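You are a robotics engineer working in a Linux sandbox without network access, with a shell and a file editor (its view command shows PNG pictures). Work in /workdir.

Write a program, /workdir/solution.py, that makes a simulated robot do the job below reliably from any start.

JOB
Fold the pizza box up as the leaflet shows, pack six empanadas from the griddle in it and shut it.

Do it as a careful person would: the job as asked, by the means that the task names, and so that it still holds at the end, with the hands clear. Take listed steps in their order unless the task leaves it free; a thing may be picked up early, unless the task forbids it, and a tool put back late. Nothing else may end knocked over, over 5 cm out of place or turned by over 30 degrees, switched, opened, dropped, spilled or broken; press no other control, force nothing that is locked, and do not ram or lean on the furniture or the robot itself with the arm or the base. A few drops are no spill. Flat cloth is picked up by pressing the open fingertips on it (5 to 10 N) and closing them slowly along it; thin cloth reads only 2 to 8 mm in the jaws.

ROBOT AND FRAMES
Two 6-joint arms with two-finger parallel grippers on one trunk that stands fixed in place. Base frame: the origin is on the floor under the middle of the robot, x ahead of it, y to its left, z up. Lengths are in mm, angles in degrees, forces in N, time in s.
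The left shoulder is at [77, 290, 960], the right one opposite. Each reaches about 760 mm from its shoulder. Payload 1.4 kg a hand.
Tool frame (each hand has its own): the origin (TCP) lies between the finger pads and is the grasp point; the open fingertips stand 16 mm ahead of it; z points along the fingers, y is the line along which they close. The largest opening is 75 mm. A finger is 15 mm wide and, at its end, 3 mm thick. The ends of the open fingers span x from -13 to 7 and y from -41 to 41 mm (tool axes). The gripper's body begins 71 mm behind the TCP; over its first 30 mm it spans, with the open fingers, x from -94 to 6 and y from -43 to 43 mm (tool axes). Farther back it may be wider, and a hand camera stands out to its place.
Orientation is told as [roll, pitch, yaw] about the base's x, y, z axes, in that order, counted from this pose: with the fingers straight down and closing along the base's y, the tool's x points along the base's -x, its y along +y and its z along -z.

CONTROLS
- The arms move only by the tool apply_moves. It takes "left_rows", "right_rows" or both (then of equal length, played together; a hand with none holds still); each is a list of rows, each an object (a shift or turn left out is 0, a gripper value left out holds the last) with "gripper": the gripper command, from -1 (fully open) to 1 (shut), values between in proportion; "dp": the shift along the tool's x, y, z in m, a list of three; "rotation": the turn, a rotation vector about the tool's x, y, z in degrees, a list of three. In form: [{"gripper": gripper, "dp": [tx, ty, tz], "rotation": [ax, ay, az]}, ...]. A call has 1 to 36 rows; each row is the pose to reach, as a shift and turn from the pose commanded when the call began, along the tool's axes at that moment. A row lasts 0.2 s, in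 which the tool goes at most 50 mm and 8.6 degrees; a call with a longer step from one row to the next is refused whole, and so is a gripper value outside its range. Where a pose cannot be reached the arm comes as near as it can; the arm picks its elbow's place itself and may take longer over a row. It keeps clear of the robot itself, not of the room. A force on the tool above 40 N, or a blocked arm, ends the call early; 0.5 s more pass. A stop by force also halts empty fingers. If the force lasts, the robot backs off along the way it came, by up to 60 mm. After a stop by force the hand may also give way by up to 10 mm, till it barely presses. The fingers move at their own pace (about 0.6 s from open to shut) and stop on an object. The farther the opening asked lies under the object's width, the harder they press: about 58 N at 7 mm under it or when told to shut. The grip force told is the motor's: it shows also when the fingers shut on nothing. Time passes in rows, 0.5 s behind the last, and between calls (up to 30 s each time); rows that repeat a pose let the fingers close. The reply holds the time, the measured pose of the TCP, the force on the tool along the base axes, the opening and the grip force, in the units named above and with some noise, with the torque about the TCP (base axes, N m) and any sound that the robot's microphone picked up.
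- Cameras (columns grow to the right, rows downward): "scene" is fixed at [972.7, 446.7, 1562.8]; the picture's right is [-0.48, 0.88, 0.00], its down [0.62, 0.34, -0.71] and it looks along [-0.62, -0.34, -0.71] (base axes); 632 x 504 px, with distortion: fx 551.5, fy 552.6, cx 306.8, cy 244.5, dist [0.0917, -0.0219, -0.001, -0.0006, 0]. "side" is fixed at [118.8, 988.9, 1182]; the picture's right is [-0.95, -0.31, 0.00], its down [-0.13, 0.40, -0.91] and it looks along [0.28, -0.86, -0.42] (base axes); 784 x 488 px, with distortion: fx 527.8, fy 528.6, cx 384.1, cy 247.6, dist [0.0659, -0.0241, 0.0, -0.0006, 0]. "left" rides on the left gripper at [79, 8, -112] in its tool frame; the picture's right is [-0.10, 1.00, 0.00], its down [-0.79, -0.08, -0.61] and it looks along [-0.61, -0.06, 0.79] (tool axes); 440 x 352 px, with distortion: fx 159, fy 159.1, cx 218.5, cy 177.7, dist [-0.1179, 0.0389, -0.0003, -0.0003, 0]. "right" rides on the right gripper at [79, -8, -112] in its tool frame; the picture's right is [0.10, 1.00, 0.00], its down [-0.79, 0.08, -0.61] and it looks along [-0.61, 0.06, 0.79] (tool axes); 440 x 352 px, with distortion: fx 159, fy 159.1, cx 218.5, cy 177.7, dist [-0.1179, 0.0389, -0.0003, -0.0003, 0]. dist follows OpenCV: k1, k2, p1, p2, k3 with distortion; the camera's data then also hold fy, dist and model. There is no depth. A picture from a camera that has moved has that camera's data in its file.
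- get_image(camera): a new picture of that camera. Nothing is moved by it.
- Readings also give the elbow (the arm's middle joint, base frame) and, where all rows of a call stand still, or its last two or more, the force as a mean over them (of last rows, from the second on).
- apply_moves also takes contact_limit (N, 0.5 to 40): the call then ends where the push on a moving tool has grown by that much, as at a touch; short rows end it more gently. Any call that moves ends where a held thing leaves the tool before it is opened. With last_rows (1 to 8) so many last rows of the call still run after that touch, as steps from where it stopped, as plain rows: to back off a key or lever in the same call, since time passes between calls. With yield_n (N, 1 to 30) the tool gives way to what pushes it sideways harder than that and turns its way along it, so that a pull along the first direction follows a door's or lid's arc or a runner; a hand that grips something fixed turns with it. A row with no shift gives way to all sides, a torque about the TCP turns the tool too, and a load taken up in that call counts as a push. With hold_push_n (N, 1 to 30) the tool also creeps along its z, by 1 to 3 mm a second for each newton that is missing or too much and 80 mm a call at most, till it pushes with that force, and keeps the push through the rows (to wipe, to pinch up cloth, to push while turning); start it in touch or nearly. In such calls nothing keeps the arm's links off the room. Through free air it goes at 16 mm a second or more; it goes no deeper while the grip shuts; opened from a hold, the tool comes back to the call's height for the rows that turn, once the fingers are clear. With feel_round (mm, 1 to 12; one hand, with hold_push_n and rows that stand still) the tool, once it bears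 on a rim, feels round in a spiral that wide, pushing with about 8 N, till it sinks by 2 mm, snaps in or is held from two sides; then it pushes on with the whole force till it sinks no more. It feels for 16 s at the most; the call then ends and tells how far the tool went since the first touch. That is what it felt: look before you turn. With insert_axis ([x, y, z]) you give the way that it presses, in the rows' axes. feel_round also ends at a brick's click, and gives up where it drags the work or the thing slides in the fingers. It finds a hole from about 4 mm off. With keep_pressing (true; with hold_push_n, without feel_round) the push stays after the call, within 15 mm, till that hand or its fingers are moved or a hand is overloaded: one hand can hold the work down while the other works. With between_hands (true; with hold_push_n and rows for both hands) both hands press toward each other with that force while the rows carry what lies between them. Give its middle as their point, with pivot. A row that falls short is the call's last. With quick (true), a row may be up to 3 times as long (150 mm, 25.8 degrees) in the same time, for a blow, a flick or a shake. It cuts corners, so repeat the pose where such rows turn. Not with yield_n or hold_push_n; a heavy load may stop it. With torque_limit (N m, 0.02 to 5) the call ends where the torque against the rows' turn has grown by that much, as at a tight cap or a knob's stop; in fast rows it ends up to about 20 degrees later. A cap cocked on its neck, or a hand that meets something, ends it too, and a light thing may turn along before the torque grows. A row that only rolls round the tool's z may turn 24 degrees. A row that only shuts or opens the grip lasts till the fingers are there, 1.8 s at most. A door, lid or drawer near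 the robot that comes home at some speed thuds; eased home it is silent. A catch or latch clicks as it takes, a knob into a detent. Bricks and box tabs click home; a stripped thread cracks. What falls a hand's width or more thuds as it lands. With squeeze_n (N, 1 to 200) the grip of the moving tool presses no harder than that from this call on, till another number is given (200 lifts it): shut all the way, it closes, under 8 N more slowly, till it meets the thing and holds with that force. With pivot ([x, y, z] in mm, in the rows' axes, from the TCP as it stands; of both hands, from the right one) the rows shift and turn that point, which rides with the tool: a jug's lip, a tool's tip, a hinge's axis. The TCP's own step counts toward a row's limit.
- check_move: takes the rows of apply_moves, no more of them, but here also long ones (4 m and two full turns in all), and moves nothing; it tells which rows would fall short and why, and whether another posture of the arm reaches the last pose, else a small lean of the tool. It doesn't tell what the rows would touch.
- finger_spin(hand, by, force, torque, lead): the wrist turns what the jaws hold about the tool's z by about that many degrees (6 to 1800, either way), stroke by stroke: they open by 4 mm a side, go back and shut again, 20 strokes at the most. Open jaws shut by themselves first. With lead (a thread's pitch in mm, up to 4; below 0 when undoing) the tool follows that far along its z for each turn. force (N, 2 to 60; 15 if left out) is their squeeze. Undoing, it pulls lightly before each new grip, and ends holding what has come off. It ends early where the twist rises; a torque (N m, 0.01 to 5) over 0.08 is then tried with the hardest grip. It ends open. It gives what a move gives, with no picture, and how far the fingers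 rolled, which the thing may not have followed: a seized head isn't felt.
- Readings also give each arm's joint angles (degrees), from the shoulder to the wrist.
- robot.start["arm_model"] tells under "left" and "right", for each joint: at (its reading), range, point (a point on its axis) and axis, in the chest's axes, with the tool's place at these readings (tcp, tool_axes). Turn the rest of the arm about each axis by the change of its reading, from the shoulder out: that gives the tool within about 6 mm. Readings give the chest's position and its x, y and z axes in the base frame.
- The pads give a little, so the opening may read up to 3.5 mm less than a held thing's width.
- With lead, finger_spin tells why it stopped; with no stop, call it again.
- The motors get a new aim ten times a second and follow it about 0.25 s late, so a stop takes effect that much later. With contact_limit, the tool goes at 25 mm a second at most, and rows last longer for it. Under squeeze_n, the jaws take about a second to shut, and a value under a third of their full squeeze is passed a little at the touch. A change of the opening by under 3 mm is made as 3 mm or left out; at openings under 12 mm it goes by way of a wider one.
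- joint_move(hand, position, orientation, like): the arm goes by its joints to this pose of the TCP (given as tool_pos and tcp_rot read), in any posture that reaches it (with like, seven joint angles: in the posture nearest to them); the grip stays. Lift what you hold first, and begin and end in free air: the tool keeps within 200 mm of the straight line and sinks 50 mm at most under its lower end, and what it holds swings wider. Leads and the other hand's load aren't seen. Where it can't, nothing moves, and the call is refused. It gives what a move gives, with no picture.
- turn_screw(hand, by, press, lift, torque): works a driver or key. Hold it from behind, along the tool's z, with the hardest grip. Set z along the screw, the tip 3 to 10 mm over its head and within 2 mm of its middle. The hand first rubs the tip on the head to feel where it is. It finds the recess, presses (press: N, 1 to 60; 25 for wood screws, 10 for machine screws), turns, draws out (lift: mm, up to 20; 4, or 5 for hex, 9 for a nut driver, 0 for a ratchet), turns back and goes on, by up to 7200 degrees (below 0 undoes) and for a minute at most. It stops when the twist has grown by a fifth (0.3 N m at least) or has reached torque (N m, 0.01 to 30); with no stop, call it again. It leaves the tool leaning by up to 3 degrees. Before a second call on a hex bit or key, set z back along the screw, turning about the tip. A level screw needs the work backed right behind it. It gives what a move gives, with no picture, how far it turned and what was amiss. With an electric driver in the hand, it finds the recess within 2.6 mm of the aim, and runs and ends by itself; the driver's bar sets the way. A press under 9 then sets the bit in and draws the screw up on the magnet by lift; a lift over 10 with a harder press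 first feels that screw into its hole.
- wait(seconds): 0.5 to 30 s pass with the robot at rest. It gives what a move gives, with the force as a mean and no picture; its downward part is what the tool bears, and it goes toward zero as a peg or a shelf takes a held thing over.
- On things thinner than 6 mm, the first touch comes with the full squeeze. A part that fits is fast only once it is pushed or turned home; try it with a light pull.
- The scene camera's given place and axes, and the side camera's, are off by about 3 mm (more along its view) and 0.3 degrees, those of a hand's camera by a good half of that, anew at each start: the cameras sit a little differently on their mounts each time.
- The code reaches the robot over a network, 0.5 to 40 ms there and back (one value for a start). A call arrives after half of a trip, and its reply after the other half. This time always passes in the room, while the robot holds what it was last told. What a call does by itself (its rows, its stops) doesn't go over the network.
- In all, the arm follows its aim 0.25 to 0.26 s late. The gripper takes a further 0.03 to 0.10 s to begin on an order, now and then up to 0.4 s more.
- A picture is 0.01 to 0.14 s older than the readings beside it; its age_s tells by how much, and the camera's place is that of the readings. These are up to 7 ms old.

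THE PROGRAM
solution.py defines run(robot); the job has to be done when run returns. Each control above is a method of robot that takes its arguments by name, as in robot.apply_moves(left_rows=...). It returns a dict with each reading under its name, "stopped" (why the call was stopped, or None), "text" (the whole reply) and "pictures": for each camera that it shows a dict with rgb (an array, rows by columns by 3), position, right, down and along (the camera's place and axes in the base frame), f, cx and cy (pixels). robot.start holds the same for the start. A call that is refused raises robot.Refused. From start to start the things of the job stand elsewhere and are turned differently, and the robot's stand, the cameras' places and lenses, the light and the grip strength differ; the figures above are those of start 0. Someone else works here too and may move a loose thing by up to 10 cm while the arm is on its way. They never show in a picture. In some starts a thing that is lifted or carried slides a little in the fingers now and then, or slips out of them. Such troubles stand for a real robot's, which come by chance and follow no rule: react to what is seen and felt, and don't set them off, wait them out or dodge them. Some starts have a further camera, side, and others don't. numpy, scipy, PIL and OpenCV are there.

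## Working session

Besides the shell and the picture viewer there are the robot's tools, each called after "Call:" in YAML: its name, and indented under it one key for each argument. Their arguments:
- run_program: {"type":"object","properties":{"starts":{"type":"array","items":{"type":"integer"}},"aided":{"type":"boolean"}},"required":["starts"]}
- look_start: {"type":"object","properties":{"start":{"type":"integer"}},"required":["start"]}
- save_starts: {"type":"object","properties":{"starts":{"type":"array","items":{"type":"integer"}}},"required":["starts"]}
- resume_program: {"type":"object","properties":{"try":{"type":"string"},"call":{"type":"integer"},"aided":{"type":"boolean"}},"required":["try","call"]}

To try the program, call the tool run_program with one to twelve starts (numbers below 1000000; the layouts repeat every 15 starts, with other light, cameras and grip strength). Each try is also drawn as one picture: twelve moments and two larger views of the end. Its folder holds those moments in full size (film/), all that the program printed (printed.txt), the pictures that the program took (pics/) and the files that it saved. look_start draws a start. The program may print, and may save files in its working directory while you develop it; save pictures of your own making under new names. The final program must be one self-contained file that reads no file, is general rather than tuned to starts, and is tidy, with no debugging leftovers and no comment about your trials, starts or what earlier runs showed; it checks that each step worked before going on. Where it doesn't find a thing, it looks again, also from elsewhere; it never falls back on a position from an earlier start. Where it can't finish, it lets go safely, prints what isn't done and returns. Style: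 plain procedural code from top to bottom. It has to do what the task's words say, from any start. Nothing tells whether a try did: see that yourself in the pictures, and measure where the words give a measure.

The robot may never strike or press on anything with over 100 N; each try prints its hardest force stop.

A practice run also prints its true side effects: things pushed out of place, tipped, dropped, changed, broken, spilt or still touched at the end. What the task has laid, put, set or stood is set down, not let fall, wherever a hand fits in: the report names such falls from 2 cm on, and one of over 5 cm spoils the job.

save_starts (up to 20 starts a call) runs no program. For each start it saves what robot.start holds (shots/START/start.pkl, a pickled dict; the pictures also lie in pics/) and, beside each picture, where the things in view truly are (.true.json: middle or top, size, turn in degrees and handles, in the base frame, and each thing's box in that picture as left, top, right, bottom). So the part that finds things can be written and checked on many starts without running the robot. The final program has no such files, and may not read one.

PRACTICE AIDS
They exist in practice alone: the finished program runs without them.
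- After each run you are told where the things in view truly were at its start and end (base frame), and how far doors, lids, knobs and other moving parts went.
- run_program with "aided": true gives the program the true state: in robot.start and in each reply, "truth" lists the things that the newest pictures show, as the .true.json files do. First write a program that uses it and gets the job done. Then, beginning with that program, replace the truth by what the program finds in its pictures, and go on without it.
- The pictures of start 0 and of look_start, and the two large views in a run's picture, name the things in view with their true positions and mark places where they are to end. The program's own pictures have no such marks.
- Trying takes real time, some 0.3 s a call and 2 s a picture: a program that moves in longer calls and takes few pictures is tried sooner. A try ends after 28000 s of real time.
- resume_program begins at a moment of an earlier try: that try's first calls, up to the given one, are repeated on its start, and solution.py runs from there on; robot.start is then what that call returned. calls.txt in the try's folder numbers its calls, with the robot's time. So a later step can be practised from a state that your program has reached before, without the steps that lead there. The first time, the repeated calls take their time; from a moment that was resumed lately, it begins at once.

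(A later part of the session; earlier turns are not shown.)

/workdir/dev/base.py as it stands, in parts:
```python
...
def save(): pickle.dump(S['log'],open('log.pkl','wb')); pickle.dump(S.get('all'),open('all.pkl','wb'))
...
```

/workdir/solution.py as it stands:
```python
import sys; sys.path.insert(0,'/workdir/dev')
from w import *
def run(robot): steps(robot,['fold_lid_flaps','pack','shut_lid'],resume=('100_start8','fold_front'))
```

```bash
cd /workdir; cat src/h_pack.py dev/w.py; cat sm dry build
```

```text
# ---------------------------------------------------------------- finding the empanadas

EMPANADA = np.array(  # its hull: the crimped rim and the dome, the straight side toward -y
    [(41.5 * cos(t), -15 + 37 * sin(t), z) for t in range(-9, 190, 9) for z in (6, 11)] +
    [(a * cos(t), -4 + b * sin(t), z) for a, b, z in ((41, 17.5, 14), (37, 15, 23), (26, 9, 30)) for t in range(0, 360, 15)])


def slopes(layer, half):
    """At each cell the direction in which the layer rises, fading where it rises by less than half."""
    gx, gy = (cv2.Sobel(layer, cv2.CV_32F, k, 1 - k) / 8 for k in (0, 1))
    return np.array([gx, gy]) / np.sqrt(gx * gx + gy * gy + half ** 2)


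def spot_empanadas(shot, centre, reach, cell=2.5):
    """Match an empanada's golden outline all over this square. Returns score, x, y and heading of each match."""
    line, n = np.arange(-reach - 66, reach + 66.1, cell), int(60 / cell)
    grid = np.stack(np.meshgrid(line, line, indexing='ij'), -1) + centre[:2]
    rgb, shown = from_above(shot, 'rgb', 12, grid)
    shown = cv2.erode(shown.astype(np.float32), np.ones((5, 5)))
    gold = cv2.GaussianBlur(rgb[..., 0] - rgb[..., 2], None, 1.2 / cell)
    fields, gold = shown * slopes(gold, 4 * cell), shown * np.clip((gold - 40) / 45, 0, 1)
    eye = camera_of(shot, S['x'])[0]
    slant = (centre[:2] - eye[:2]) / (eye[2] - S['x'][2] - 20)
    headings, scores = np.arange(0, 360, 6), []
    for heading in headings:
        points = EMPANADA @ rz(heading).T
        hull = cv2.convexHull(np.rint(((points[:, :2] + slant * (points[:, 2:] - 12)) / cell + n) * 16).astype(np.int32))
        inside = cv2.fillConvexPoly(np.zeros((2 * n + 1,) * 2, np.uint8), hull[:, 0, ::-1].copy(), 255, cv2.LINE_AA, 4)
        inside = cv2.GaussianBlur(inside.astype(np.float32), None, 1 / cell)
        kernels = slopes(inside, 90)
        match = sum(cv2.filter2D(field, -1, kernel) for field, kernel in zip(fields, kernels)) / np.hypot(*kernels).sum()
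        gap = cell * cv2.distanceTransform((inside < 128).astype(np.uint8), cv2.DIST_L2, 5)
        ring = (abs(gap - 7) < 2.5).astype(np.float32)
        within, around = (cv2.filter2D(gold, -1, part / part.sum()) for part in (inside, ring))
        scores.append(match * np.maximum(0, within - 1.5 * around))
    scores, found = np.array(scores), []
    best = scores.max(0) * (abs(grid - centre[:2]).max(-1) <= reach)
    while best.max() > .3:
        i, j = np.unravel_index(best.argmax(), best.shape)
        near = scores[:, i - 1:i + 2, j - 1:j + 2]
        weight = np.maximum(0, near - .92 * near.max()) * (cos(headings - headings[near[:, 1, 1].argmax()]) > .8)[:, None, None]
        x, y = np.tensordot(weight.sum(0), grid[i - 1:i + 2, j - 1:j + 2], 2) / weight.sum()
        heading = atan(weight.sum((1, 2)) @ sin(headings), weight.sum((1, 2)) @ cos(headings))
        found.append(vec(best[i, j], x, y, heading))
        best[np.linalg.norm((grid - (x, y)) @ rz(heading)[:2, :2] / (62, 36), axis=-1) < 1] = 0
    return found


def empanadas_from(views):
    """What the right hand sees from these places, each with the middle of the square to search."""
    found = []
    for view, centre, reach in views:
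        travel('right', view)
        found += spot_empanadas(snap('right'), centre, reach)
    found.sort(key=lambda e: -e[0])
    return [e for i, e in enumerate(found) if all(np.linalg.norm(e[1:3] - better[1:3]) > 30 for better in found[:i])]


def views_over_griddle(y):
    for x, z, pitch, middle in ((350, 200, -3, 270), (470, 200, -20, 470), (560, 170, -36, 620)):
        yield in_room((x, y, S['x'][2] + z), ori(0, 0, pitch), 75), vec(middle, y), 220


def place_in_box(e):
    return to_box(vec(*e[1:3], S['x'][2]))[:2]


# ---------------------------------------------------------------- packing

SLOTS = [vec(u, v) for u in (-45, 45) for v in (-48, 2, 52)]
GRIP_HEIGHT, OVER_WALLS = 9, 66
OVER_BOX = at((-15, -10, 170), ori(5, 0, -17), 75)


def grip_for(e):
    """The fingertips' place in the box frame, the tool's heading and its pitch for taking this empanada."""
    P = vec(*place_in_box(e), GRIP_HEIGHT)

    def spare(heading, pitch):
        R = ori(heading, 0, pitch)
        camera = S['x'][:3] + box_frame()[1] @ (P + R @ vec(79, 0, -128))
        return min(camera[0] - 180, *(room(joints_for('right', at(P + z * UP, R))[0]) for z in (0, OVER_WALLS)))

    grips = [(heading, pitch) for pitch in (-30, -33, -22, -14, -6, 2, 9, 15) for heading in e[3] - S['x'][3] + vec(0, 180)]
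    return (P, *max(grips, key=lambda grip: min(spare(*grip), 18)))


def gap_beside(e, others):
    """The room for a finger between this empanada and its nearest neighbour."""
    apart = [abs((other[1:3] - e[1:3]) @ rz(e[3])[:2, :2]) for other in others if other is not e]
    return min([40] + [across - 43 for along, across in apart if along < 55])


def holding():
    return S['reply']['right_grasp_force'] > 1.2


def close_gently():
    """Close in on the empanada by steps, short of a squeeze that would dent it."""
    for width in (41, 40.5, 39.7, 38.6, 37.4):
        for ask in (52, width):
            call('apply_moves', right_rows=[dict(gripper=1 - ask / 37.5)], squeeze_n=7.9)
        dwell(.5)
        if S['reply']['right_grasp_force'] > 2.8:
            return
    raise Trouble('the jaws found no empanada')


def carry_to(P, R):
    """Lift the empanada just over the walls, take it to this place and set it down."""
    here = at(tip_of('right'), box_frame()[1].T @ true_pose('right', *read_pose('right'))[1])
    rise = GRIP_HEIGHT + OVER_WALLS - here['tip'][2]
    move('right', *[dict(here, tip=here['tip'] + share * rise * UP) for share in (.05, .2, 1)], step=20, carry_on=holding)
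    travel('right', at(P + OVER_WALLS * UP, R), carry_on=holding)
    move('right', at(P + 8 * UP, R), at(P + 3 * UP, R), at(P, R), step=12, carry_on=holding)
    move('right', *[at(P, R, 52)] * 3, at(P + 100 * UP, R, 52), step=15)


def pack_one(e, slot, w):
    """Go down to the empanada, looking again on the way, and put it in the slot. False if it is gone."""
    P, heading, pitch = grip_for(e)
    travel('right', at(P + 100 * UP, ori(heading, 0, pitch), w), squeeze_n=7.9)
    for height in (OVER_WALLS, 36):
        seen = empanadas_from([(at(P + height * UP, ori(heading, 0, pitch), w), e[1:3], 16)])
        if not seen or np.linalg.norm(seen[0][1:3] - e[1:3]) > 15:
            return False
        e = seen[0]
        P, heading = vec(*place_in_box(e), GRIP_HEIGHT), heading + (e[3] - S['x'][3] - heading + 90) % 180 - 90
    R = ori(heading, 0, pitch)
    move('right', *[at(P + height * UP, R, w) for height in (30, 20, 10, 4, 0)])
    close_gently()
    while pitch > -30 and (pitch > -10 and slot[0] > 0 or not reaches('right', at((*slot, 75), ori(0, 0, pitch)), spare=15)):
        pitch -= 2
    try:
        carry_to(vec(slot[0] - pitch / 12, slot[1], GRIP_HEIGHT), ori(0, 0, pitch))
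    except Trouble:
        if holding():
            take_aim('right', *read_pose('right'))
            carry_to(P, R)
        raise
    return True


def in_slot(e, slot):
    return (abs(place_in_box(e) - slot) < (11, 13)).all() and abs(sin(e[3] - S['x'][3])) < .35


def pack():
    """Fill the slots, the near column first. One that slipped inside the box is laid straight."""
    bring_to(best_place(vec(388, 58, 3), vec(10, 15, 4), [(u, -120) for u in (-90, 0, 90)]), (8, 10, 3))
    park('left')
    lying, tidied, y = [], 0, -200
    for attempt in range(20):
        look('right', [OVER_BOX], reach=14)
        packed = empanadas_from([(OVER_BOX, S['x'][:2], 75)])
        astray = [e for e in packed if not any(in_slot(e, slot) for slot in SLOTS)][:3 - tidied]
        if len(packed) >= 6 and not astray:
            return
        if not lying and not astray:
            lying = [e for e in empanadas_from(views_over_griddle(y)) if abs(place_in_box(e)).max() > HALF and e[0] > .36]
            lying = sorted(lying[:6 - len(packed)], key=lambda e: e[1] + 400 * (gap_beside(e, lying) < 12))
            y = np.mean([e[2] for e in lying]) if lying else -200 + 90 * (-1) ** attempt
        if not lying and not astray:
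            continue
        tidied += bool(astray)
        e, others = (astray[0], packed) if astray else (lying.pop(0), lying)
        taken = [place_in_box(other) for other in packed if other is not e]
        slot = max(SLOTS, key=lambda slot: min([1] + [(abs(p - slot) / (78, 40)).max() for p in taken]))
        try:
            if not pack_one(e, slot, np.clip(38 + gap_beside(e, others), 52, 62)):
                lying = []
        except Trouble:
            back_off()
            lying = []
    raise Trouble('not all six empanadas are in the box')
"dev wrapper: logging against the truth, saved shots, checkpoints"
import sys,os,time,pickle,copy,traceback; sys.path[:0]=['/workdir']
import numpy as np, main
from main import *
np.set_printoptions(precision=1,suppress=True,linewidth=220)
LOG=open('log.txt','w',buffering=1); T0=time.time(); D=dict(n=0,truth={},prev={},shots=[],emp=[],grid=None)
def plog(*a): print(*a,file=LOG)
SHORT={'left side':'LS','right side':'RS','left front ear':'LFE','right front ear':'RFE','left back ear':'LBE','right back ear':'RBE','front wall':'FW','wall top':'WT','inner wall':'IW','back wall':'BW','lid':'LID','left lid wing':'LW','right lid wing':'RW','lid flap':'LF'}
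def absorb(r):
    T=r.get('truth')
    if not T: return
    D['T']=T
    for t in T:
        if t['name']=='pizza box': D['truth']['box']=(*[round(a) for a in t['centre']],round(t['yaw']),round(t['tilt']))
        elif 'now' in t and t['name'][10:] in SHORT: D['truth'][SHORT[t['name'][10:]]]=int(round(t['now']))
def changes():
    s=' '.join('%s=%s'%(k,str(v).replace(' ','')) for k,v in D['truth'].items() if D['prev'].get(k,0)!=v); D['prev'].update(D['truth']); return s
class Spy:
    def __init__(s,r): s.r=r; s.start=r.start; s.Refused=r.Refused
    def __getattr__(s,k):
        def f(**a):
            D['n']+=1; r=getattr(s.r,k)(**a); absorb(r)
            if k=='get_image': D['last']=D['n']; return r
            who=[fr.name for fr in traceback.extract_stack() if fr.filename.endswith(('main.py','solution.py','crx.py')) and fr.name not in('play','move','call','press_on','dwell','run')]
            line=[fr.lineno for fr in traceback.extract_stack() if fr.filename.endswith(('main.py','solution.py','crx.py')) and fr.name not in('play','move','call','press_on','dwell','travel')]
            old=S['reply']; S['reply']=r; t='%d %s:%s '%(D['n'],'/'.join(who[-2:]),line[-1] if line else '')
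            for h in HANDS:
                if h+'_rows' in a:
                    q=inverse(h,*read_pose(h)); p,R,P,A=links(h,q); J=np.c_[np.cross(A,(p-P)/1000),A]
                    rw=a[h+'_rows'][-1]; p0,R0=S['aim'][h]; aim=(p0+R0@np.array(rw.get('dp',[0,0,0]))*1000,R0@turned(rw.get('rotation',[0,0,0])))
                    F=np.linalg.solve(J,SPRING*(inverse(h,*aim)-q))[:3]@box_frame()[1]; I=lambda x:str(np.round(x).astype(int).tolist()).replace(' ','')
                    t+='%s%s%s F%s w%.0f/%.0f '%(h[0],I(tip_of(h,-1)),I(tip_of(h,1)) if opening(h)>4 else '',I(F),opening(h),r[h+'_grasp_force'])
            S['reply']=old
            extra=[l.replace('approached as far as the arm can','')[:150] for l in r['text'].split('\n') if l and not l.startswith(('stops so far','clock','left_','right_','chest','left joints','right joints'))]
            plog(('.' if 'travel' in who and not extra else '')+t+changes(),*extra); return r
        return f
def keep(): return {k:copy.deepcopy(v) for k,v in S.items() if k not in('robot','reply')}
def lean(r): return {k:v for k,v in r.items() if k not in('pictures','arm_model')}
_snap=main.snap
def snap(name):
    s=_snap(name); s['n']=D['last']
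    D['shots'].append(dict(n=D['last'],name=name,pic={k:v for k,v in s['picture'].items() if k!='rgb'},reply=lean(S['reply']),x=S['x'].copy(),cov=S['cov'].astype(np.float64),truth=dict(D['truth']),T=D.get('T')))
    return s
main.snap=snap
_fit=main.fit
def fit(shot,*a,**k):
    r=_fit(shot,*a,**k); plog('.  fit',shot['name'],shot.get('n'),'%d/%d'%tuple(r),S['x'][:4]); return r
main.fit=fit
def report(tag=''):
    b=D['truth'].get('box'); x=S['x']
    plog('>> %s t%.0f/%.0f'%(tag,S['reply']['clock'],time.time()-T0),'box %.0f,%.0f,%.0f'%tuple(x[[0,1,3]]),'err',np.round(x[[0,1,3]]-np.array(b)[[0,1,3]]) if b else None,
         ' '.join('%s %.0f(%s)'%(SHORT[n],angle(n),D['truth'].get(SHORT[n])) for n in CREASES if abs(angle(n)-D['truth'].get(SHORT[n],0))>3),changes())
def wrap(name,after=None):
    f=getattr(main,name)
    def g(*a,**k):
        if after is None: plog('==',name,*[x for x in a if isinstance(x,(str,int,float)) or (isinstance(x,np.ndarray) and x.size<4)],*[x['name'] for x in a if isinstance(x,dict) and 'name' in x],k or '')
        try: r=f(*a,**k)
        except Trouble as e: plog('!!',name,str(e)[:100]); raise
        if after: report('%s%s'%(name,'' if r is None or isinstance(r,(list,dict)) else ' -> %s'%(r,)))
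        return r
    setattr(main,name,g)
for n in('look','calibrate','find_blank'):
    if hasattr(main,n): wrap(n,True)
for n in getattr(main,'__dict__').copy():
    if n in 'drag bring_to crack raise_flap squeeze shove fold_ear sweep_ear hold nudge_left_side crease_front roll_front lock_front seat_tabs pack_one lift_lid swing_lid tuck back_off'.split(): wrap(n)
def mark(name):
    plog('MARK',name,D['n']); pickle.dump(dict(S=keep(),D={k:D[k] for k in('n','truth','prev')}),open('mark_%s.pkl'%name,'wb'))
def start(robot,resume=None):
    main.begin(Spy(robot)); absorb(robot.start)
    if resume:
        import glob
        d=pickle.load(open(glob.glob('/workdir/runs/%s*/mark_%s.pkl'%tuple(resume))[0],'rb')); S.update(d['S']); D.update(d['D'])
def finish():
    pickle.dump(D['shots'],open('shots.pkl','wb')); pickle.dump(keep(),open('state.pkl','wb')); report('END')
def steps(robot,names,resume=None):
    start(robot,resume)
    try:
        for n in names:
            (getattr(main,n) if isinstance(n,str) else n)()
            if isinstance(n,str): mark(n)
    except Exception as e:
        plog('!!!!',traceback.format_exc()[-600:] if not isinstance(e,Trouble) else e); print('FAILED',str(e)[:100])
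    finish()
#!/bin/bash
# sm RUN [pattern] [width]: summary lines of all starts of a run number range
for d in $(ls -d /workdir/runs/$1*/); do echo "#### $(basename $d)"; grep -E "${2:-^(>>|==|!!|MARK)}" $d/log.txt | cut -c1-${3:-170} | tail -${4:-200}; done
#!/usr/bin/env python3
"dry RUN MARK step... : run steps against a perfect mock; report reach, arm gap, shelf, and travel through card"
import sys,os,pickle,glob,traceback,collections; sys.path[:0]=['/workdir','/workdir/dev']; os.chdir('/workdir/dev/out')
import numpy as np, main, clear
from main import *
from builtins import print
np.set_printoptions(precision=0,suppress=True,linewidth=200)
d=pickle.load(open(glob.glob('/workdir/runs/%s*/mark_%s.pkl'%(sys.argv[1],sys.argv[2]))[0],'rb')); S.update(d['S'])
P=dict(S['aim']); Wd={'left':75.,'right':75.}; bad=collections.OrderedDict(); T=[0,0,0]
def where(): return '/'.join('%s:%d'%(f.name,f.lineno) for f in traceback.extract_stack() if f.filename.endswith('main.py') and f.name not in('play','move','call','press_on','aim_at'))[-70:]
def note(kind,v,extra=''):
    k=(where(),kind)
    if k not in bad or v<bad[k][0]: bad[k]=(v,extra)
def rep():
    r=dict(stopped=None,text='I heard: click, click' if 'seat_tabs' in where() else '',clock=0)
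    for h,(p,R) in P.items(): r.update({h+'_tool_pos':p,h+'_tcp_rot':Rotation.from_matrix(R@FINGERS_DOWN).as_euler('xyz',degrees=True),h+'_gripper_width':Wd[h],h+'_grasp_force':3,h+'_joint angles':0})
    return r
def handpts(h):
    p,R=true_pose(h,*P[h]); w=Wd[h]/2
    F=np.vstack([main.FINGERS+[0,s*w,16] for s in(-1,1)]+[[[x,y,z] for x in(-94,-45,6) for y in(-43,0,43) for z in(-71,-101)],[[95,y,-112] for y in(-20,20)]])
    return p+F@R.T
class Mock:
    def apply_moves(s,**k):
        P0=dict(P); n=max(len(k.get(h+'_rows',[])) for h in P0); T[0]+=1; T[1]+=n*.2+.5
        for i in range(n):
            for h in P0:
                if h+'_rows' in k:
                    r=k[h+'_rows'][i]; p,R=P0[h]; old=P[h]; P[h]=(p+R@r['dp']*1000,R@turned(r['rotation']))
                    assert np.linalg.norm(old[0]-P[h][0])<50 and np.linalg.norm(turn_of(old[1].T@P[h][1]))<8.6,where()
                    if 'gripper' in r: Wd[h]=(Wd[h] if 'crack' in where() else 8 if 'lock' in where() else 2.5 if Wd[h]>1 and 'travel' not in where() else 0) if r['gripper']==1 else 37.5*(1-r['gripper'])
                    q=inverse(h,*P[h])
                    if room(q)<1: note('room '+h,room(q),q)
                    if 'travel' in where():
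                        X=handpts(h)
                        if X[:,2].min()<S['x'][2]+35: note('low '+h,X[:,2].min()-S['x'][2])
                        for name,(A,t) in panel_frames(S['x']).items():
                            pl=SLABS[name][0]; dd=(((X-t)@A)@pl[:,:3].T-pl[:,3]).max(1).min()
                            if dd<10: note('card %s %s'%(h,name),dd)
            b=[clear.balls(h,*P[h]) for h in P0]; g=clear.gap(*b); sh=min(map(clear.shelf,b))
            if g<28: note('gap',g,[to_box(P[h][0]) for h in P0])
            if sh<15: note('shelf',sh,[P[h][0] for h in P0])
        return rep()
    Refused=KeyError
    def joint_move(s,**k): return rep()
    def wait(s,seconds): T[1]+=seconds; return rep()
S['robot']=Mock(); S['reply']=rep()
_lag=main.lag_for
def lag_for(hand,q,F,M):
    l=_lag(hand,q,F,M)
    if room(q+l)<0 and abs(l).max()>0: note('loaded room '+hand,room(q+l),q+l)
    return 0*l
main.lag_for=lag_for
def look(hand,views,loose={},reach=0):
    for v in views:
        if reaches(hand,v): travel(hand,v); T[2]+=1
        else: note('view unreachable',0,joints_for(hand,v)[0])
main.look=look; main.calibrate=lambda h,v: look(h,list(v))
def seta(n,a): S['x'][CREASE[n]]=a
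def after(name,g):
    if not hasattr(main,name): return
    f=getattr(main,name)
    def w(*a,**k): r=f(*a,**k); g(*a,**k); return r
    setattr(main,name,w)
after('crack',lambda f: seta(f['name'],12)); after('squeeze',lambda f,top: seta(f['name'],92 if 'wing' in f['name'] else 82))
after('raise_flap',lambda f,goal,roll,s: seta(f['name'],(56 if 'flap' in f['name'] else 72) if s else 35))
after('sweep_ear',lambda h,s,e,*a: seta(SIDE_NAME[s]+EAR_NAME[e],93)); after('crease_front',lambda: seta('front wall',8))
after('roll_front',lambda: seta('front wall',90))
exec(open('/workdir/dev/dry_more.py').read())
for a in sys.argv[3:]:
    try: exec(a,vars(main)) if not a.isidentifier() else getattr(main,a)()
    except Trouble as e: print('TROUBLE',e,traceback.format_exc()[-500:]); break
    print(a,'calls %d, %.0f s, pictures %d'%tuple(T),'box',S['x'][[0,1,3]])
for (w,k),(v,e) in bad.items(): print(w,k,'%.0f'%v,e)
#!/bin/sh
cd /workdir; cat src/[a-z]_*.py > main.py; python3 -m pyflakes main.py 2>/dev/null; python3 -c "import main"
```

```bash
cd /workdir; grep -n "MARK pack" runs/104_start8/log.txt; awk '/MARK pack/{f=1} f' runs/104_start8/log.txt | grep -v '^\.' | cut -c1-210 | head -70; nproc
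```

```text
356:MARK pack 559
MARK pack 559
565 shut_lid/stop_front:1479 r[0,-107,27] F[0,2,-2] w0/45 
== lift_lid 
>> look t1097/1746 box 385,69,4 err [0. 3. 0.] WT 51(90) IW 99(89) 
569 shut_lid/lift_lid:1496 l[9,355,23] F[3,2,-1] w2/25 LF=58
570 shut_lid/lift_lid:1499 l[9,122,256] F[1,-3,-1] w2/26 box=(385,62,743,4,1) LID=15 LF=52
571 shut_lid/lift_lid:1500 LID=14
572 shut_lid/lift_lid:1501 l[14,295,166] F[5,5,-1] w2/25 box=(385,63,745,4,2) LID=1 LF=58
573 shut_lid/lift_lid:1503 l[9,296,268][8,343,251] F[10,7,8] w50/0 box=(386,63,741,4,0) LF=56
== swing_lid 
575 shut_lid/swing_lid:1521 l[22,334,38] F[-4,-8,4] w0/41 LID=-1
576 shut_lid/swing_lid:1522 l[5,44,181] F[2,-3,1] w0/41 box=(385,63,741,4,0) LID=22
577 shut_lid/swing_lid:1524 l[6,20,125] F[-1,2,-1] w0/41 LID=48
578 shut_lid/swing_lid:1525 r[0,-224,134][0,-153,160] F[-2,0,2] w75/0 BW=91 LBE=93
579 shut_lid/swing_lid:1526 l[5,35,95] F[-2,3,-3] w0/41 LID=57
>> look t1146/1864 box 385,64,4 err [-0.  1. -0.] WT 51(90) IW 99(89) 
== tuck 
585 shut_lid/tuck:1540 r[-2,-107,114][-1,-32,112] F[-9,-8,-3] w75/0 LID=67
586 shut_lid/tuck:1542 l[-1,105,40] F[5,-3,-1] w0/41 
587 shut_lid/tuck:1548 r[-3,-94,102][-3,-19,102] F[-3,0,-2] w75/0 BW=90 LID=70 LF=73
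588 shut_lid/tuck:1548 r[-3,-87,100][-3,-12,101] F[-1,3,-4] w75/0 BW=86 RBE=92 LBE=91 LID=75 LF=80
589 shut_lid/tuck:1548 r[-3,-89,86][-3,-14,89] F[-1,4,-4] w75/0 RBE=89 LBE=89 LID=80
590 shut_lid/tuck:1548 r[-2,-89,80][-2,-14,85] F[-3,0,-7] w75/0 box=(386,64,741,4,0) LID=81
591 shut_lid/tuck:1548 r[0,-91,76][-1,-17,85] F[3,5,-12] w75/0 FW=90
592 shut_lid/tuck:1548 r[0,-91,74][-1,-17,84] F[3,3,-16] w75/0 
593 shut_lid/tuck:1549 r[-3,-129,70][-2,-54,72] F[0,0,-3] w75/0 box=(386,63,741,4,0) FW=89 BW=90 RBE=90 LBE=90 LID=84 LF=56
594 shut_lid/tuck:1550 r[-2,-136,59][-3,-61,61] F[-2,-4,-10] w75/0 FW=90 LF=23
595 shut_lid/tuck:1551 LF=22
596 shut_lid/tuck:1552 l[-2,178,146] F[3,2,3] w0/41 LID=88 LW=90
597 shut_lid/tuck:1553 r[-2,-141,150][-2,-66,151] F[2,1,2] w75/0 FW=89 BW=84 LID=67 LF=38
599 shut_lid:1567 
>> look t1196/1980 box 384,63,4 err [-2.  0. -0.] RBE 93(90) WT 51(90) IW 100(89) BW 89(84) LID 90(67) LF 90(38) 
MARK shut_lid 603
>> END t1196/1980 box 384,63,4 err [-2.  0. -0.] RBE 93(90) WT 51(90) IW 100(89) BW 89(84) LID 90(67) LF 90(38) 
2
```

```bash
cd /workdir; ls runs/093*; cat dev/f4.py | tail -80; grep -n "" runs/093*/log.txt | tail -50 | cut -c1-220
```

```text
calls.txt
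film
film.png
log.txt
pics
printed.txt
solution.py
    mv(h,(lidpt(90,50,s,2,u),R,0),(lidpt(90,30,s,25,u),R,0),([u,190,200],ori(0,-15,p),0),step=12); show('rest')
def tuck(u=0,F=9,p=-20):
    h='left'; R=ori(0,-15,-12); b,l=angle('back wall'),angle('lid'); x=lidpt(b,0,0)[1]
    mv(h,([u,x+30,120],R,0),([u,x+20,28],R,0),([u,107,28],R,0),step=15,tag='stop')
    h='right'; t0=180-b-l; O=lambda r: ori(0,r,p); Q=lambda th,s,n=2: lidpt(90,90-th,s,n,u)
    mv(h,([u,-150,240],O(-15),75,1),(lidpt(b,l,150,30,u),O(-20),75,1),squeeze_n=200,tag='over')
    mv(h,*[(Q(th,150),O(np.interp(th,[24,45],[0,-20])),75,1,None,1.5*Z) for th in np.linspace(min(t0,50),24,5)],step=12,tag='24'); show()
    def front(th,d,gap=0): return Q(th,192,0)+[0,-1.5-gap,-d]
    wl=lambda F: ([u,106,28],R,0,0,None,[0,-F,0])
    for th,d,gap,f,r in((23,19,18,.4,2),(22,24,6,.8,3),(21,26,-1,1,4),(17,26,-1,1,5),(13,26,-1,1,6),(9,25,0,.9,6)):
        mv2([wl(F*f)],[(front(th,d,gap),O(r),75,-1,None,[0,F*f,-1.5])],step=6,tag='th%d'%th); show()
    mv2([wl(0)],[(front(9,25,8),O(6),75,-1)],step=6,tag='off'); mv(h,(front(9,25,8)+[0,0,60],O(0),75,-1)); show('rest')
    mv(h,(Q(9,172,25),O(0),0)); mv(h,(Q(9,172),O(0),0),(Q(4,172),O(0),0,0,None,3*Z),(Q(0,172),O(0),0,0,None,8*Z),step=6,tag='home'); show(); wait(5,'dwell')
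    mv2([([u,160,150],R,0)],[(Q(0,172),O(0),0),(Q(0,172,100),O(0),0)],step=12); show('rest'); wait(20,'later')
def pack1(e,uv,p=-30,sq=3,w=39.5):
    h='right'; yaw=np.degrees(np.arctan2(B['R'][1,0],B['R'][0,0])); c=(np.array(e['centre'])-B['c'])@B['R']; a=(e['yaw']-yaw+90)%180-90
    R=ori(a,0,p); o=rz(a)@[4,0,0]; P=np.array([c[0],c[1],7.])+o; wf=lambda: (S['r'][h+'_gripper_width'],S['r'][h+'_grasp_force'])
    mv(h,(P+[0,0,70],R,60),squeeze_n=sq); mv(h,(P,R,60),step=15)
    for w in(39.5,34,28):
        mv(h,(P,R,w)); F=wf()
        if F[1]>1: break
    mv(h,(P+[0,0,66],R,w),step=20); plog(F,wf())
    R=ori(0,0,p); P=np.array([uv[0]+4,uv[1],7.])
    mv(h,(P+[0,0,66],R,w)); mv(h,(P,R,w),step=12); mv(h,*[(P,R,54)]*3,(P+[0,0,80],R,54),step=15)
def packall():
    mv('left',([0,330,200],ori(0),75)); show()
    E=sorted(empanadas(),key=lambda e:(-round(e['centre'][1]/40),e['centre'][0])); plog(len(E))
    for (x,y),uv in zip(((359,-125),(462,-127),(565,-129),(358,-203),(460,-205),(563,-207)),((-43,52),(43,52),(43,2),(-43,2),(-43,-48),(43,-48))):
        mv('right',((np.array([x,y,840])-B['c'])@B['R'],ori(0,0,-30),60)); snap('right'); wait(.5)
        pack1(min(empanadas(),key=lambda e:np.hypot(e['centre'][0]-x,e['centre'][1]-y)),uv)
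    show('packed'); setbox()
def stopfront(u=0):
    h='right'; R=ori(0,30,-25); mv(h,([u,-125,100],R,0),squeeze_n=200); mv(h,([u,-118,20],R,0),([u,-104,20],R,0),step=15,tag='stop')
def liftlid(top=75,u=10,p=-25,T=0):
    h='left'; lf=angle('lid flap')
    def P(t):
        b,l=t*.85,t*.15; return lidpt(b,l,192,0,u)+20*np.array([0,cos(t+lf),sin(t+lf)])
    O=lambda t: ori(0,min(lf-90+t,42),p)
    mv(h,(P(0)-O(0)[:,2]*70,O(0),40),squeeze_n=25); mv(h,(P(0),O(0),40),*[(P(0),O(0),3,0,1)]*5,tag='grip')
    ts=np.linspace(0,top,13); way=[(P(t),O(t),3,0,1,1.2*np.array([0,-sin(t),cos(t)])+T*min(1,t/15)*np.array([0,cos(t),sin(t)])) for t in ts]
    for k in(1,5,9): mv(h,*way[k:k+4],tag='%d'%ts[k+3],step=25); show()
    wait(5,'dwell')
    mv(h,*[w[:5] for w in way[11:4:-1]],tag='back'); a=way[5]
    mv(h,*[(a[0],a[1],50)]*3,(a[0]-a[1][:,2]*50,a[1],50),(a[0]+[0,0,80],O(0),50),step=20); show('rest')
def ajar(u=5,p=-15):
    h='left'; way=[]
    for b,l,s,lam in((90,25,140,8),(90,38,125,8),(90,48,100,20)):
        t=b+l; way.append((lidpt(b,l,s,2,u),ori(0,-lam,p),0,0,None,220/s*np.array([0,-sin(t),cos(t)])))
    mv(h,*way,step=12,tag='138'); show(); mv('right',([0,-190,50],ori(0,20,-25),0),([0,-190,200],ori(0,0,-20),75))
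    mv(h,(lidpt(90,60,70,2,u),ori(0,-40,p),0,0,None,3*np.array([0,-.5,-.87])),step=10,tag='150'); show()
def tuck(u=0,F=9,p=-20):
    h='right'; O=lambda r: ori(0,r,p); Q=lambda th,s,n=2: lidpt(90,90-th,s,n,u)
    mv(h,(Q(30,145)+[0,0,60],O(-5),75,1),(Q(30,145),O(-3),75,1),(Q(25,145),O(0),75,1,None,1.5*Z),squeeze_n=200,step=15,tag='over'); show()
    R=ori(0,-15,-12); mv('left',(Q(30,70,20),ori(0,-40,-15),0),([u,135,70],ori(0,-25,-12),0),([u,125,38],R,0),([u,108,38],R,0),step=12,tag='stop'); show()
    def front(th,d,gap=0): return Q(th,192,0)+[0,-1.5-gap,-d]
    wl=lambda F: ([u,106,38],R,0,0,None,[0,-F,0])
    for th,d,gap,f,r in((23,19,18,.4,2),(22,24,6,.8,3),(21,26,-1,1,4),(17,26,-1,1,5),(13,26,-1,1,6),(9,25,0,.9,6)):
        mv2([wl(F*f)],[(front(th,d,gap),O(r),75,-1,None,[0,F*f,-1.5])],step=6,tag='th%d'%th); show()
    mv2([wl(0)],[(front(9,25,8),O(6),75,-1)],step=6,tag='off'); mv(h,(front(9,25,8)+[0,0,60],O(0),75,-1)); show('rest')
    mv(h,(Q(9,172,25),O(0),0)); mv(h,(Q(9,172),O(0),0),(Q(4,172),O(0),0,0,None,3*Z),(Q(0,172),O(0),0,0,None,8*Z),step=6,tag='home'); show(); wait(5,'dwell')
    mv2([([u,160,150],R,0)],[(Q(0,172),O(0),0),(Q(0,172,100),O(0),0)],step=12); show('rest'); wait(20,'later')
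def pack1(e,uv,p=-30,sq=9,w=0):
    h='right'; yaw=np.degrees(np.arctan2(B['R'][1,0],B['R'][0,0])); c=(np.array(e['centre'])-B['c'])@B['R']; a=(e['yaw']-yaw+90)%180-90
    R=ori(a,0,p); o=rz(a)@[4,0,0]; P=np.array([c[0],c[1],7.])+o; wf=lambda: (S['r'][h+'_gripper_width'],S['r'][h+'_grasp_force'])
    mv(h,(P+[0,0,70],R,60),squeeze_n=200); mv(h,(P,R,60),step=15); w=36
    mv(h,(P,R,w)); F=wf()
    mv(h,(P+[0,0,66],R,w),step=20); plog(F,wf())
    R=ori(0,0,p); P=np.array([uv[0]+8,uv[1]-4,7.])
    mv(h,(P+[0,0,66],R,w)); mv(h,(P,R,w),step=12); mv(h,*[(P,R,54)]*3,(P+[0,0,80],R,54),step=15)
def tuck(u=0,F=3.5,p=-20):
    h='right'; O=lambda r: ori(0,r,p); Q=lambda th,s,n=2: lidpt(90,90-th,s,n,u)
    mv(h,(Q(30,145)+[0,0,60],O(-5),75,1),(Q(30,145),O(-3),75,1),(Q(25,145),O(0),75,1,None,1.5*Z),squeeze_n=200,step=15,tag='over'); show()
    R=ori(0,-15,-12); mv('left',(Q(30,70,20),ori(0,-40,-15),0),([u,135,70],ori(0,-25,-12),0),([u,125,38],R,0),([u,107,38],R,0,0,None,[0,-1.5,0]),step=12,tag='stop'); show(); setbox()
    def front(th,d,gap=0): return Q(th,192,0)+[0,-1.5-gap,-d]
    for i,(th,d,gap,f,r) in enumerate(((22,22,14,.6,0),(20,23,4,.9,1),(17,23,1,1,3),(13,23,0,1,5),(9,23,1,.8,7),(7.5,21,2,.6,7))):
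        track(h,[(front(th,d,gap),O(r),75,-1,None,[0,F*f,-2.5*f])],step=6,tag='th%d'%th,reset=i==0,gain=.6); show()
    mv(h,(Q(7,150),O(3),75,1,None,[0,-1.5,-2]),step=8,tag='off'); show()
    mv(h,(Q(4,165),O(0),75,1,None,[0,-1,-3]),(Q(0,170),O(0),75,1,None,8*Z),step=6,tag='home'); show(); wait(5,'dwell')
    mv('left',([u,140,38],R,0),([u,180,150],R,0))
    mv(h,(Q(0,170),O(0),75,1),(Q(0,170,100),O(0),75,1),step=12); show('rest'); wait(20,'later')
14:grip: l [ 12 357  21] F[-2 -4  0] w2/24.7 lid flap=56
15:28: l [ 12 317 133] F[-1 -2  2] w2/24.5 box=390,58,742/2/0 LID=13
16:: 
17:56: l [ 11 230 219] F[ 3 -2  1] w2/25.2 lid flap=55
18:: box=390,58,741/2/0
19:85: l [ 10 118 256] F[  5 -10   3] w2/25.0 lid flap=48
20:: 
21:dwell: LID=12
22:back: l [ 13 301 163] F[-3  1 -3] w2/24.6 box=391,59,741/2/0 lid flap=58 LID=0
23:rest: 
24:MARK lifted /093_start6 495
25:behind: l [ 22 328  65] F[-3 -9  1] w0/40.6 LID=-1
26:(25, 5, 55, 35): l [ 25 293 102] F[-1 -2  1] w0/40.1 
27:: 
28:(45, 10, 48, 45): l [ 27 223 170] F[ 1 -4  1] w0/40.1 LID=4
29:: 
30:(65, 14, 35, 55): l [  5 152 186] F[ 4 -2  3] w0/40.6 box=390,59,741/2/0 LID=7
31:: 
32:(82, 18, 20, 60): l [  4  86 192] F[ 7 -4  4] w0/40.5 LID=8
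33:: 
34:(90, 25, 8, 60): l [  4  48 182] F[ 3 -5  2] w0/40.2 LID=23
35:: 
36:138: l [  7  20 125] F[-7  4 -3] w0/40.1 LID=49 BW=91
37:: 
38:150: l [ 5 36 95] F[ 2  1 -4] w0/40.4 LID=59
39:: 
40:MARK ajar /093_start6 526
41:over: r [  -2 -104  115][ -1 -29 114] F[-1 -3 -1] w75/0.0 lid flap=61 LID=67
42:: 
43:stop: l [ -1 103  41] F[ 5 -3 -1] w0/40.3 
44:: 
45:th22 e[-1  5  1] lag[ 1  0  0 -2 -2  1]: r [ -1 -87 105][ -2 -12 106] F[-3 -1 -3] w75/0.0 BW=90 lid flap=89 LID=68
46:: lid flap=90
47:th20 e[-1  5 -1] lag[ 1  0  0 -3 -2  1]: r [ -1 -79  96][-1 -4 99] F[-1  1 -3] w75/0.0 BW=88 lid flap=107 LID=72
48:: 
49:th17 e[-1  5 -1] lag[ 1  1  0 -3 -2  1]: r [ -1 -79  86][-1 -5 91] F[-2 -1 -3] w75/0.0 BW=86 lid flap=108 LID=78 LBE=92 RBE=92
50:: lid flap=107
51:th13 e[-1  5  0] lag[ 0  0  0 -3 -2  0]: r [ -1 -82  74][-1 -7 82] F[-6 -4 -4] w75/0.3 lid flap=108 LID=82 LBE=89 RBE=89
52:: 
53:th9 e[0 6 5] lag[ 0  0  1 -2  0  0]: r [  0 -84  66][  0 -10  76] F[-4 -4 -4] w75/0.2 BW=87 LID=84
54:: 
55:th7 e[0 7 5] lag[ 0  0  1 -1  1  0]: r [  0 -85  63][  0 -11  74] F[ 2  0 -4] w75/0.2 LID=85 RW=91
56:: 
57:off: r [  -5 -131   61][ -5 -56  62] F[-5 -4  1] w75/0.1 box=390,54,741/2/0 BW=90 lid flap=92 LBE=90 RBE=90 LID=88
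58:: 
59:home: r [  -9 -149   54][ -9 -74  52] F[-3 -3 -8] w75/0.0 lid flap=89 LID=92
60:: 
61:dwell: 
62:rest: lid flap=88
63:later: 
```

```bash
cd /workdir; ls runs/104_start8/pics | tail -8; cat dev/ld.py; cat ed.py; python3 -c "
from PIL import Image
import glob
fs=sorted(glob.glob('runs/104_start8/pics/*.png'))[-4:]
print(fs)
W=Image.new('RGB',(880,704))
for i,f in enumerate(fs): W.paste(Image.open(f).resize((440,352)),(440*(i%2),352*(i//2)))
W.save('dev/out/a.png')"
```

```text
639_right.json
639_right.png
641_right.json
641_right.png
660_right.json
660_right.png
662_right.json
662_right.png
import sys,glob,pickle; sys.path.insert(0,'/workdir')
import main
from main import *
np.set_printoptions(precision=1,suppress=True,linewidth=200)
def shots(run,name=None):
    for d in sorted(glob.glob('/workdir/runs/%s*/'%run)):
        L=pickle.load(open(d+'shots.pkl','rb')); F=sorted(glob.glob(d+'pics/*.png'),key=lambda f:int(f.split('/')[-1].split('_')[0]))[-len(L):]
        for s,f in zip(L,F):
            f=[f]; assert f[0].endswith(s['name']+'.png')
            if name and s['name']!=name: continue
            def get(s=s,f=f):
                S.update(x=s['x'].copy(),cov=s['cov'].copy(),reply=s['reply'])
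                return shot_of(s['name'],dict(s['pic'],rgb=cv2.imread(f[0])[...,::-1]))
            yield d.split('/')[-2],s,get
def sub(f,a,b,n=None):
    f='/workdir/src/'+[x for x in __import__('os').listdir('/workdir/src') if x.startswith(f)][0]
    s=open(f).read(); assert a in s,(f,a); open(f,'w').write(s.replace(a,b))
['runs/104_start8/pics/639_right.png', 'runs/104_start8/pics/641_right.png', 'runs/104_start8/pics/660_right.png', 'runs/104_start8/pics/662_right.png']
```

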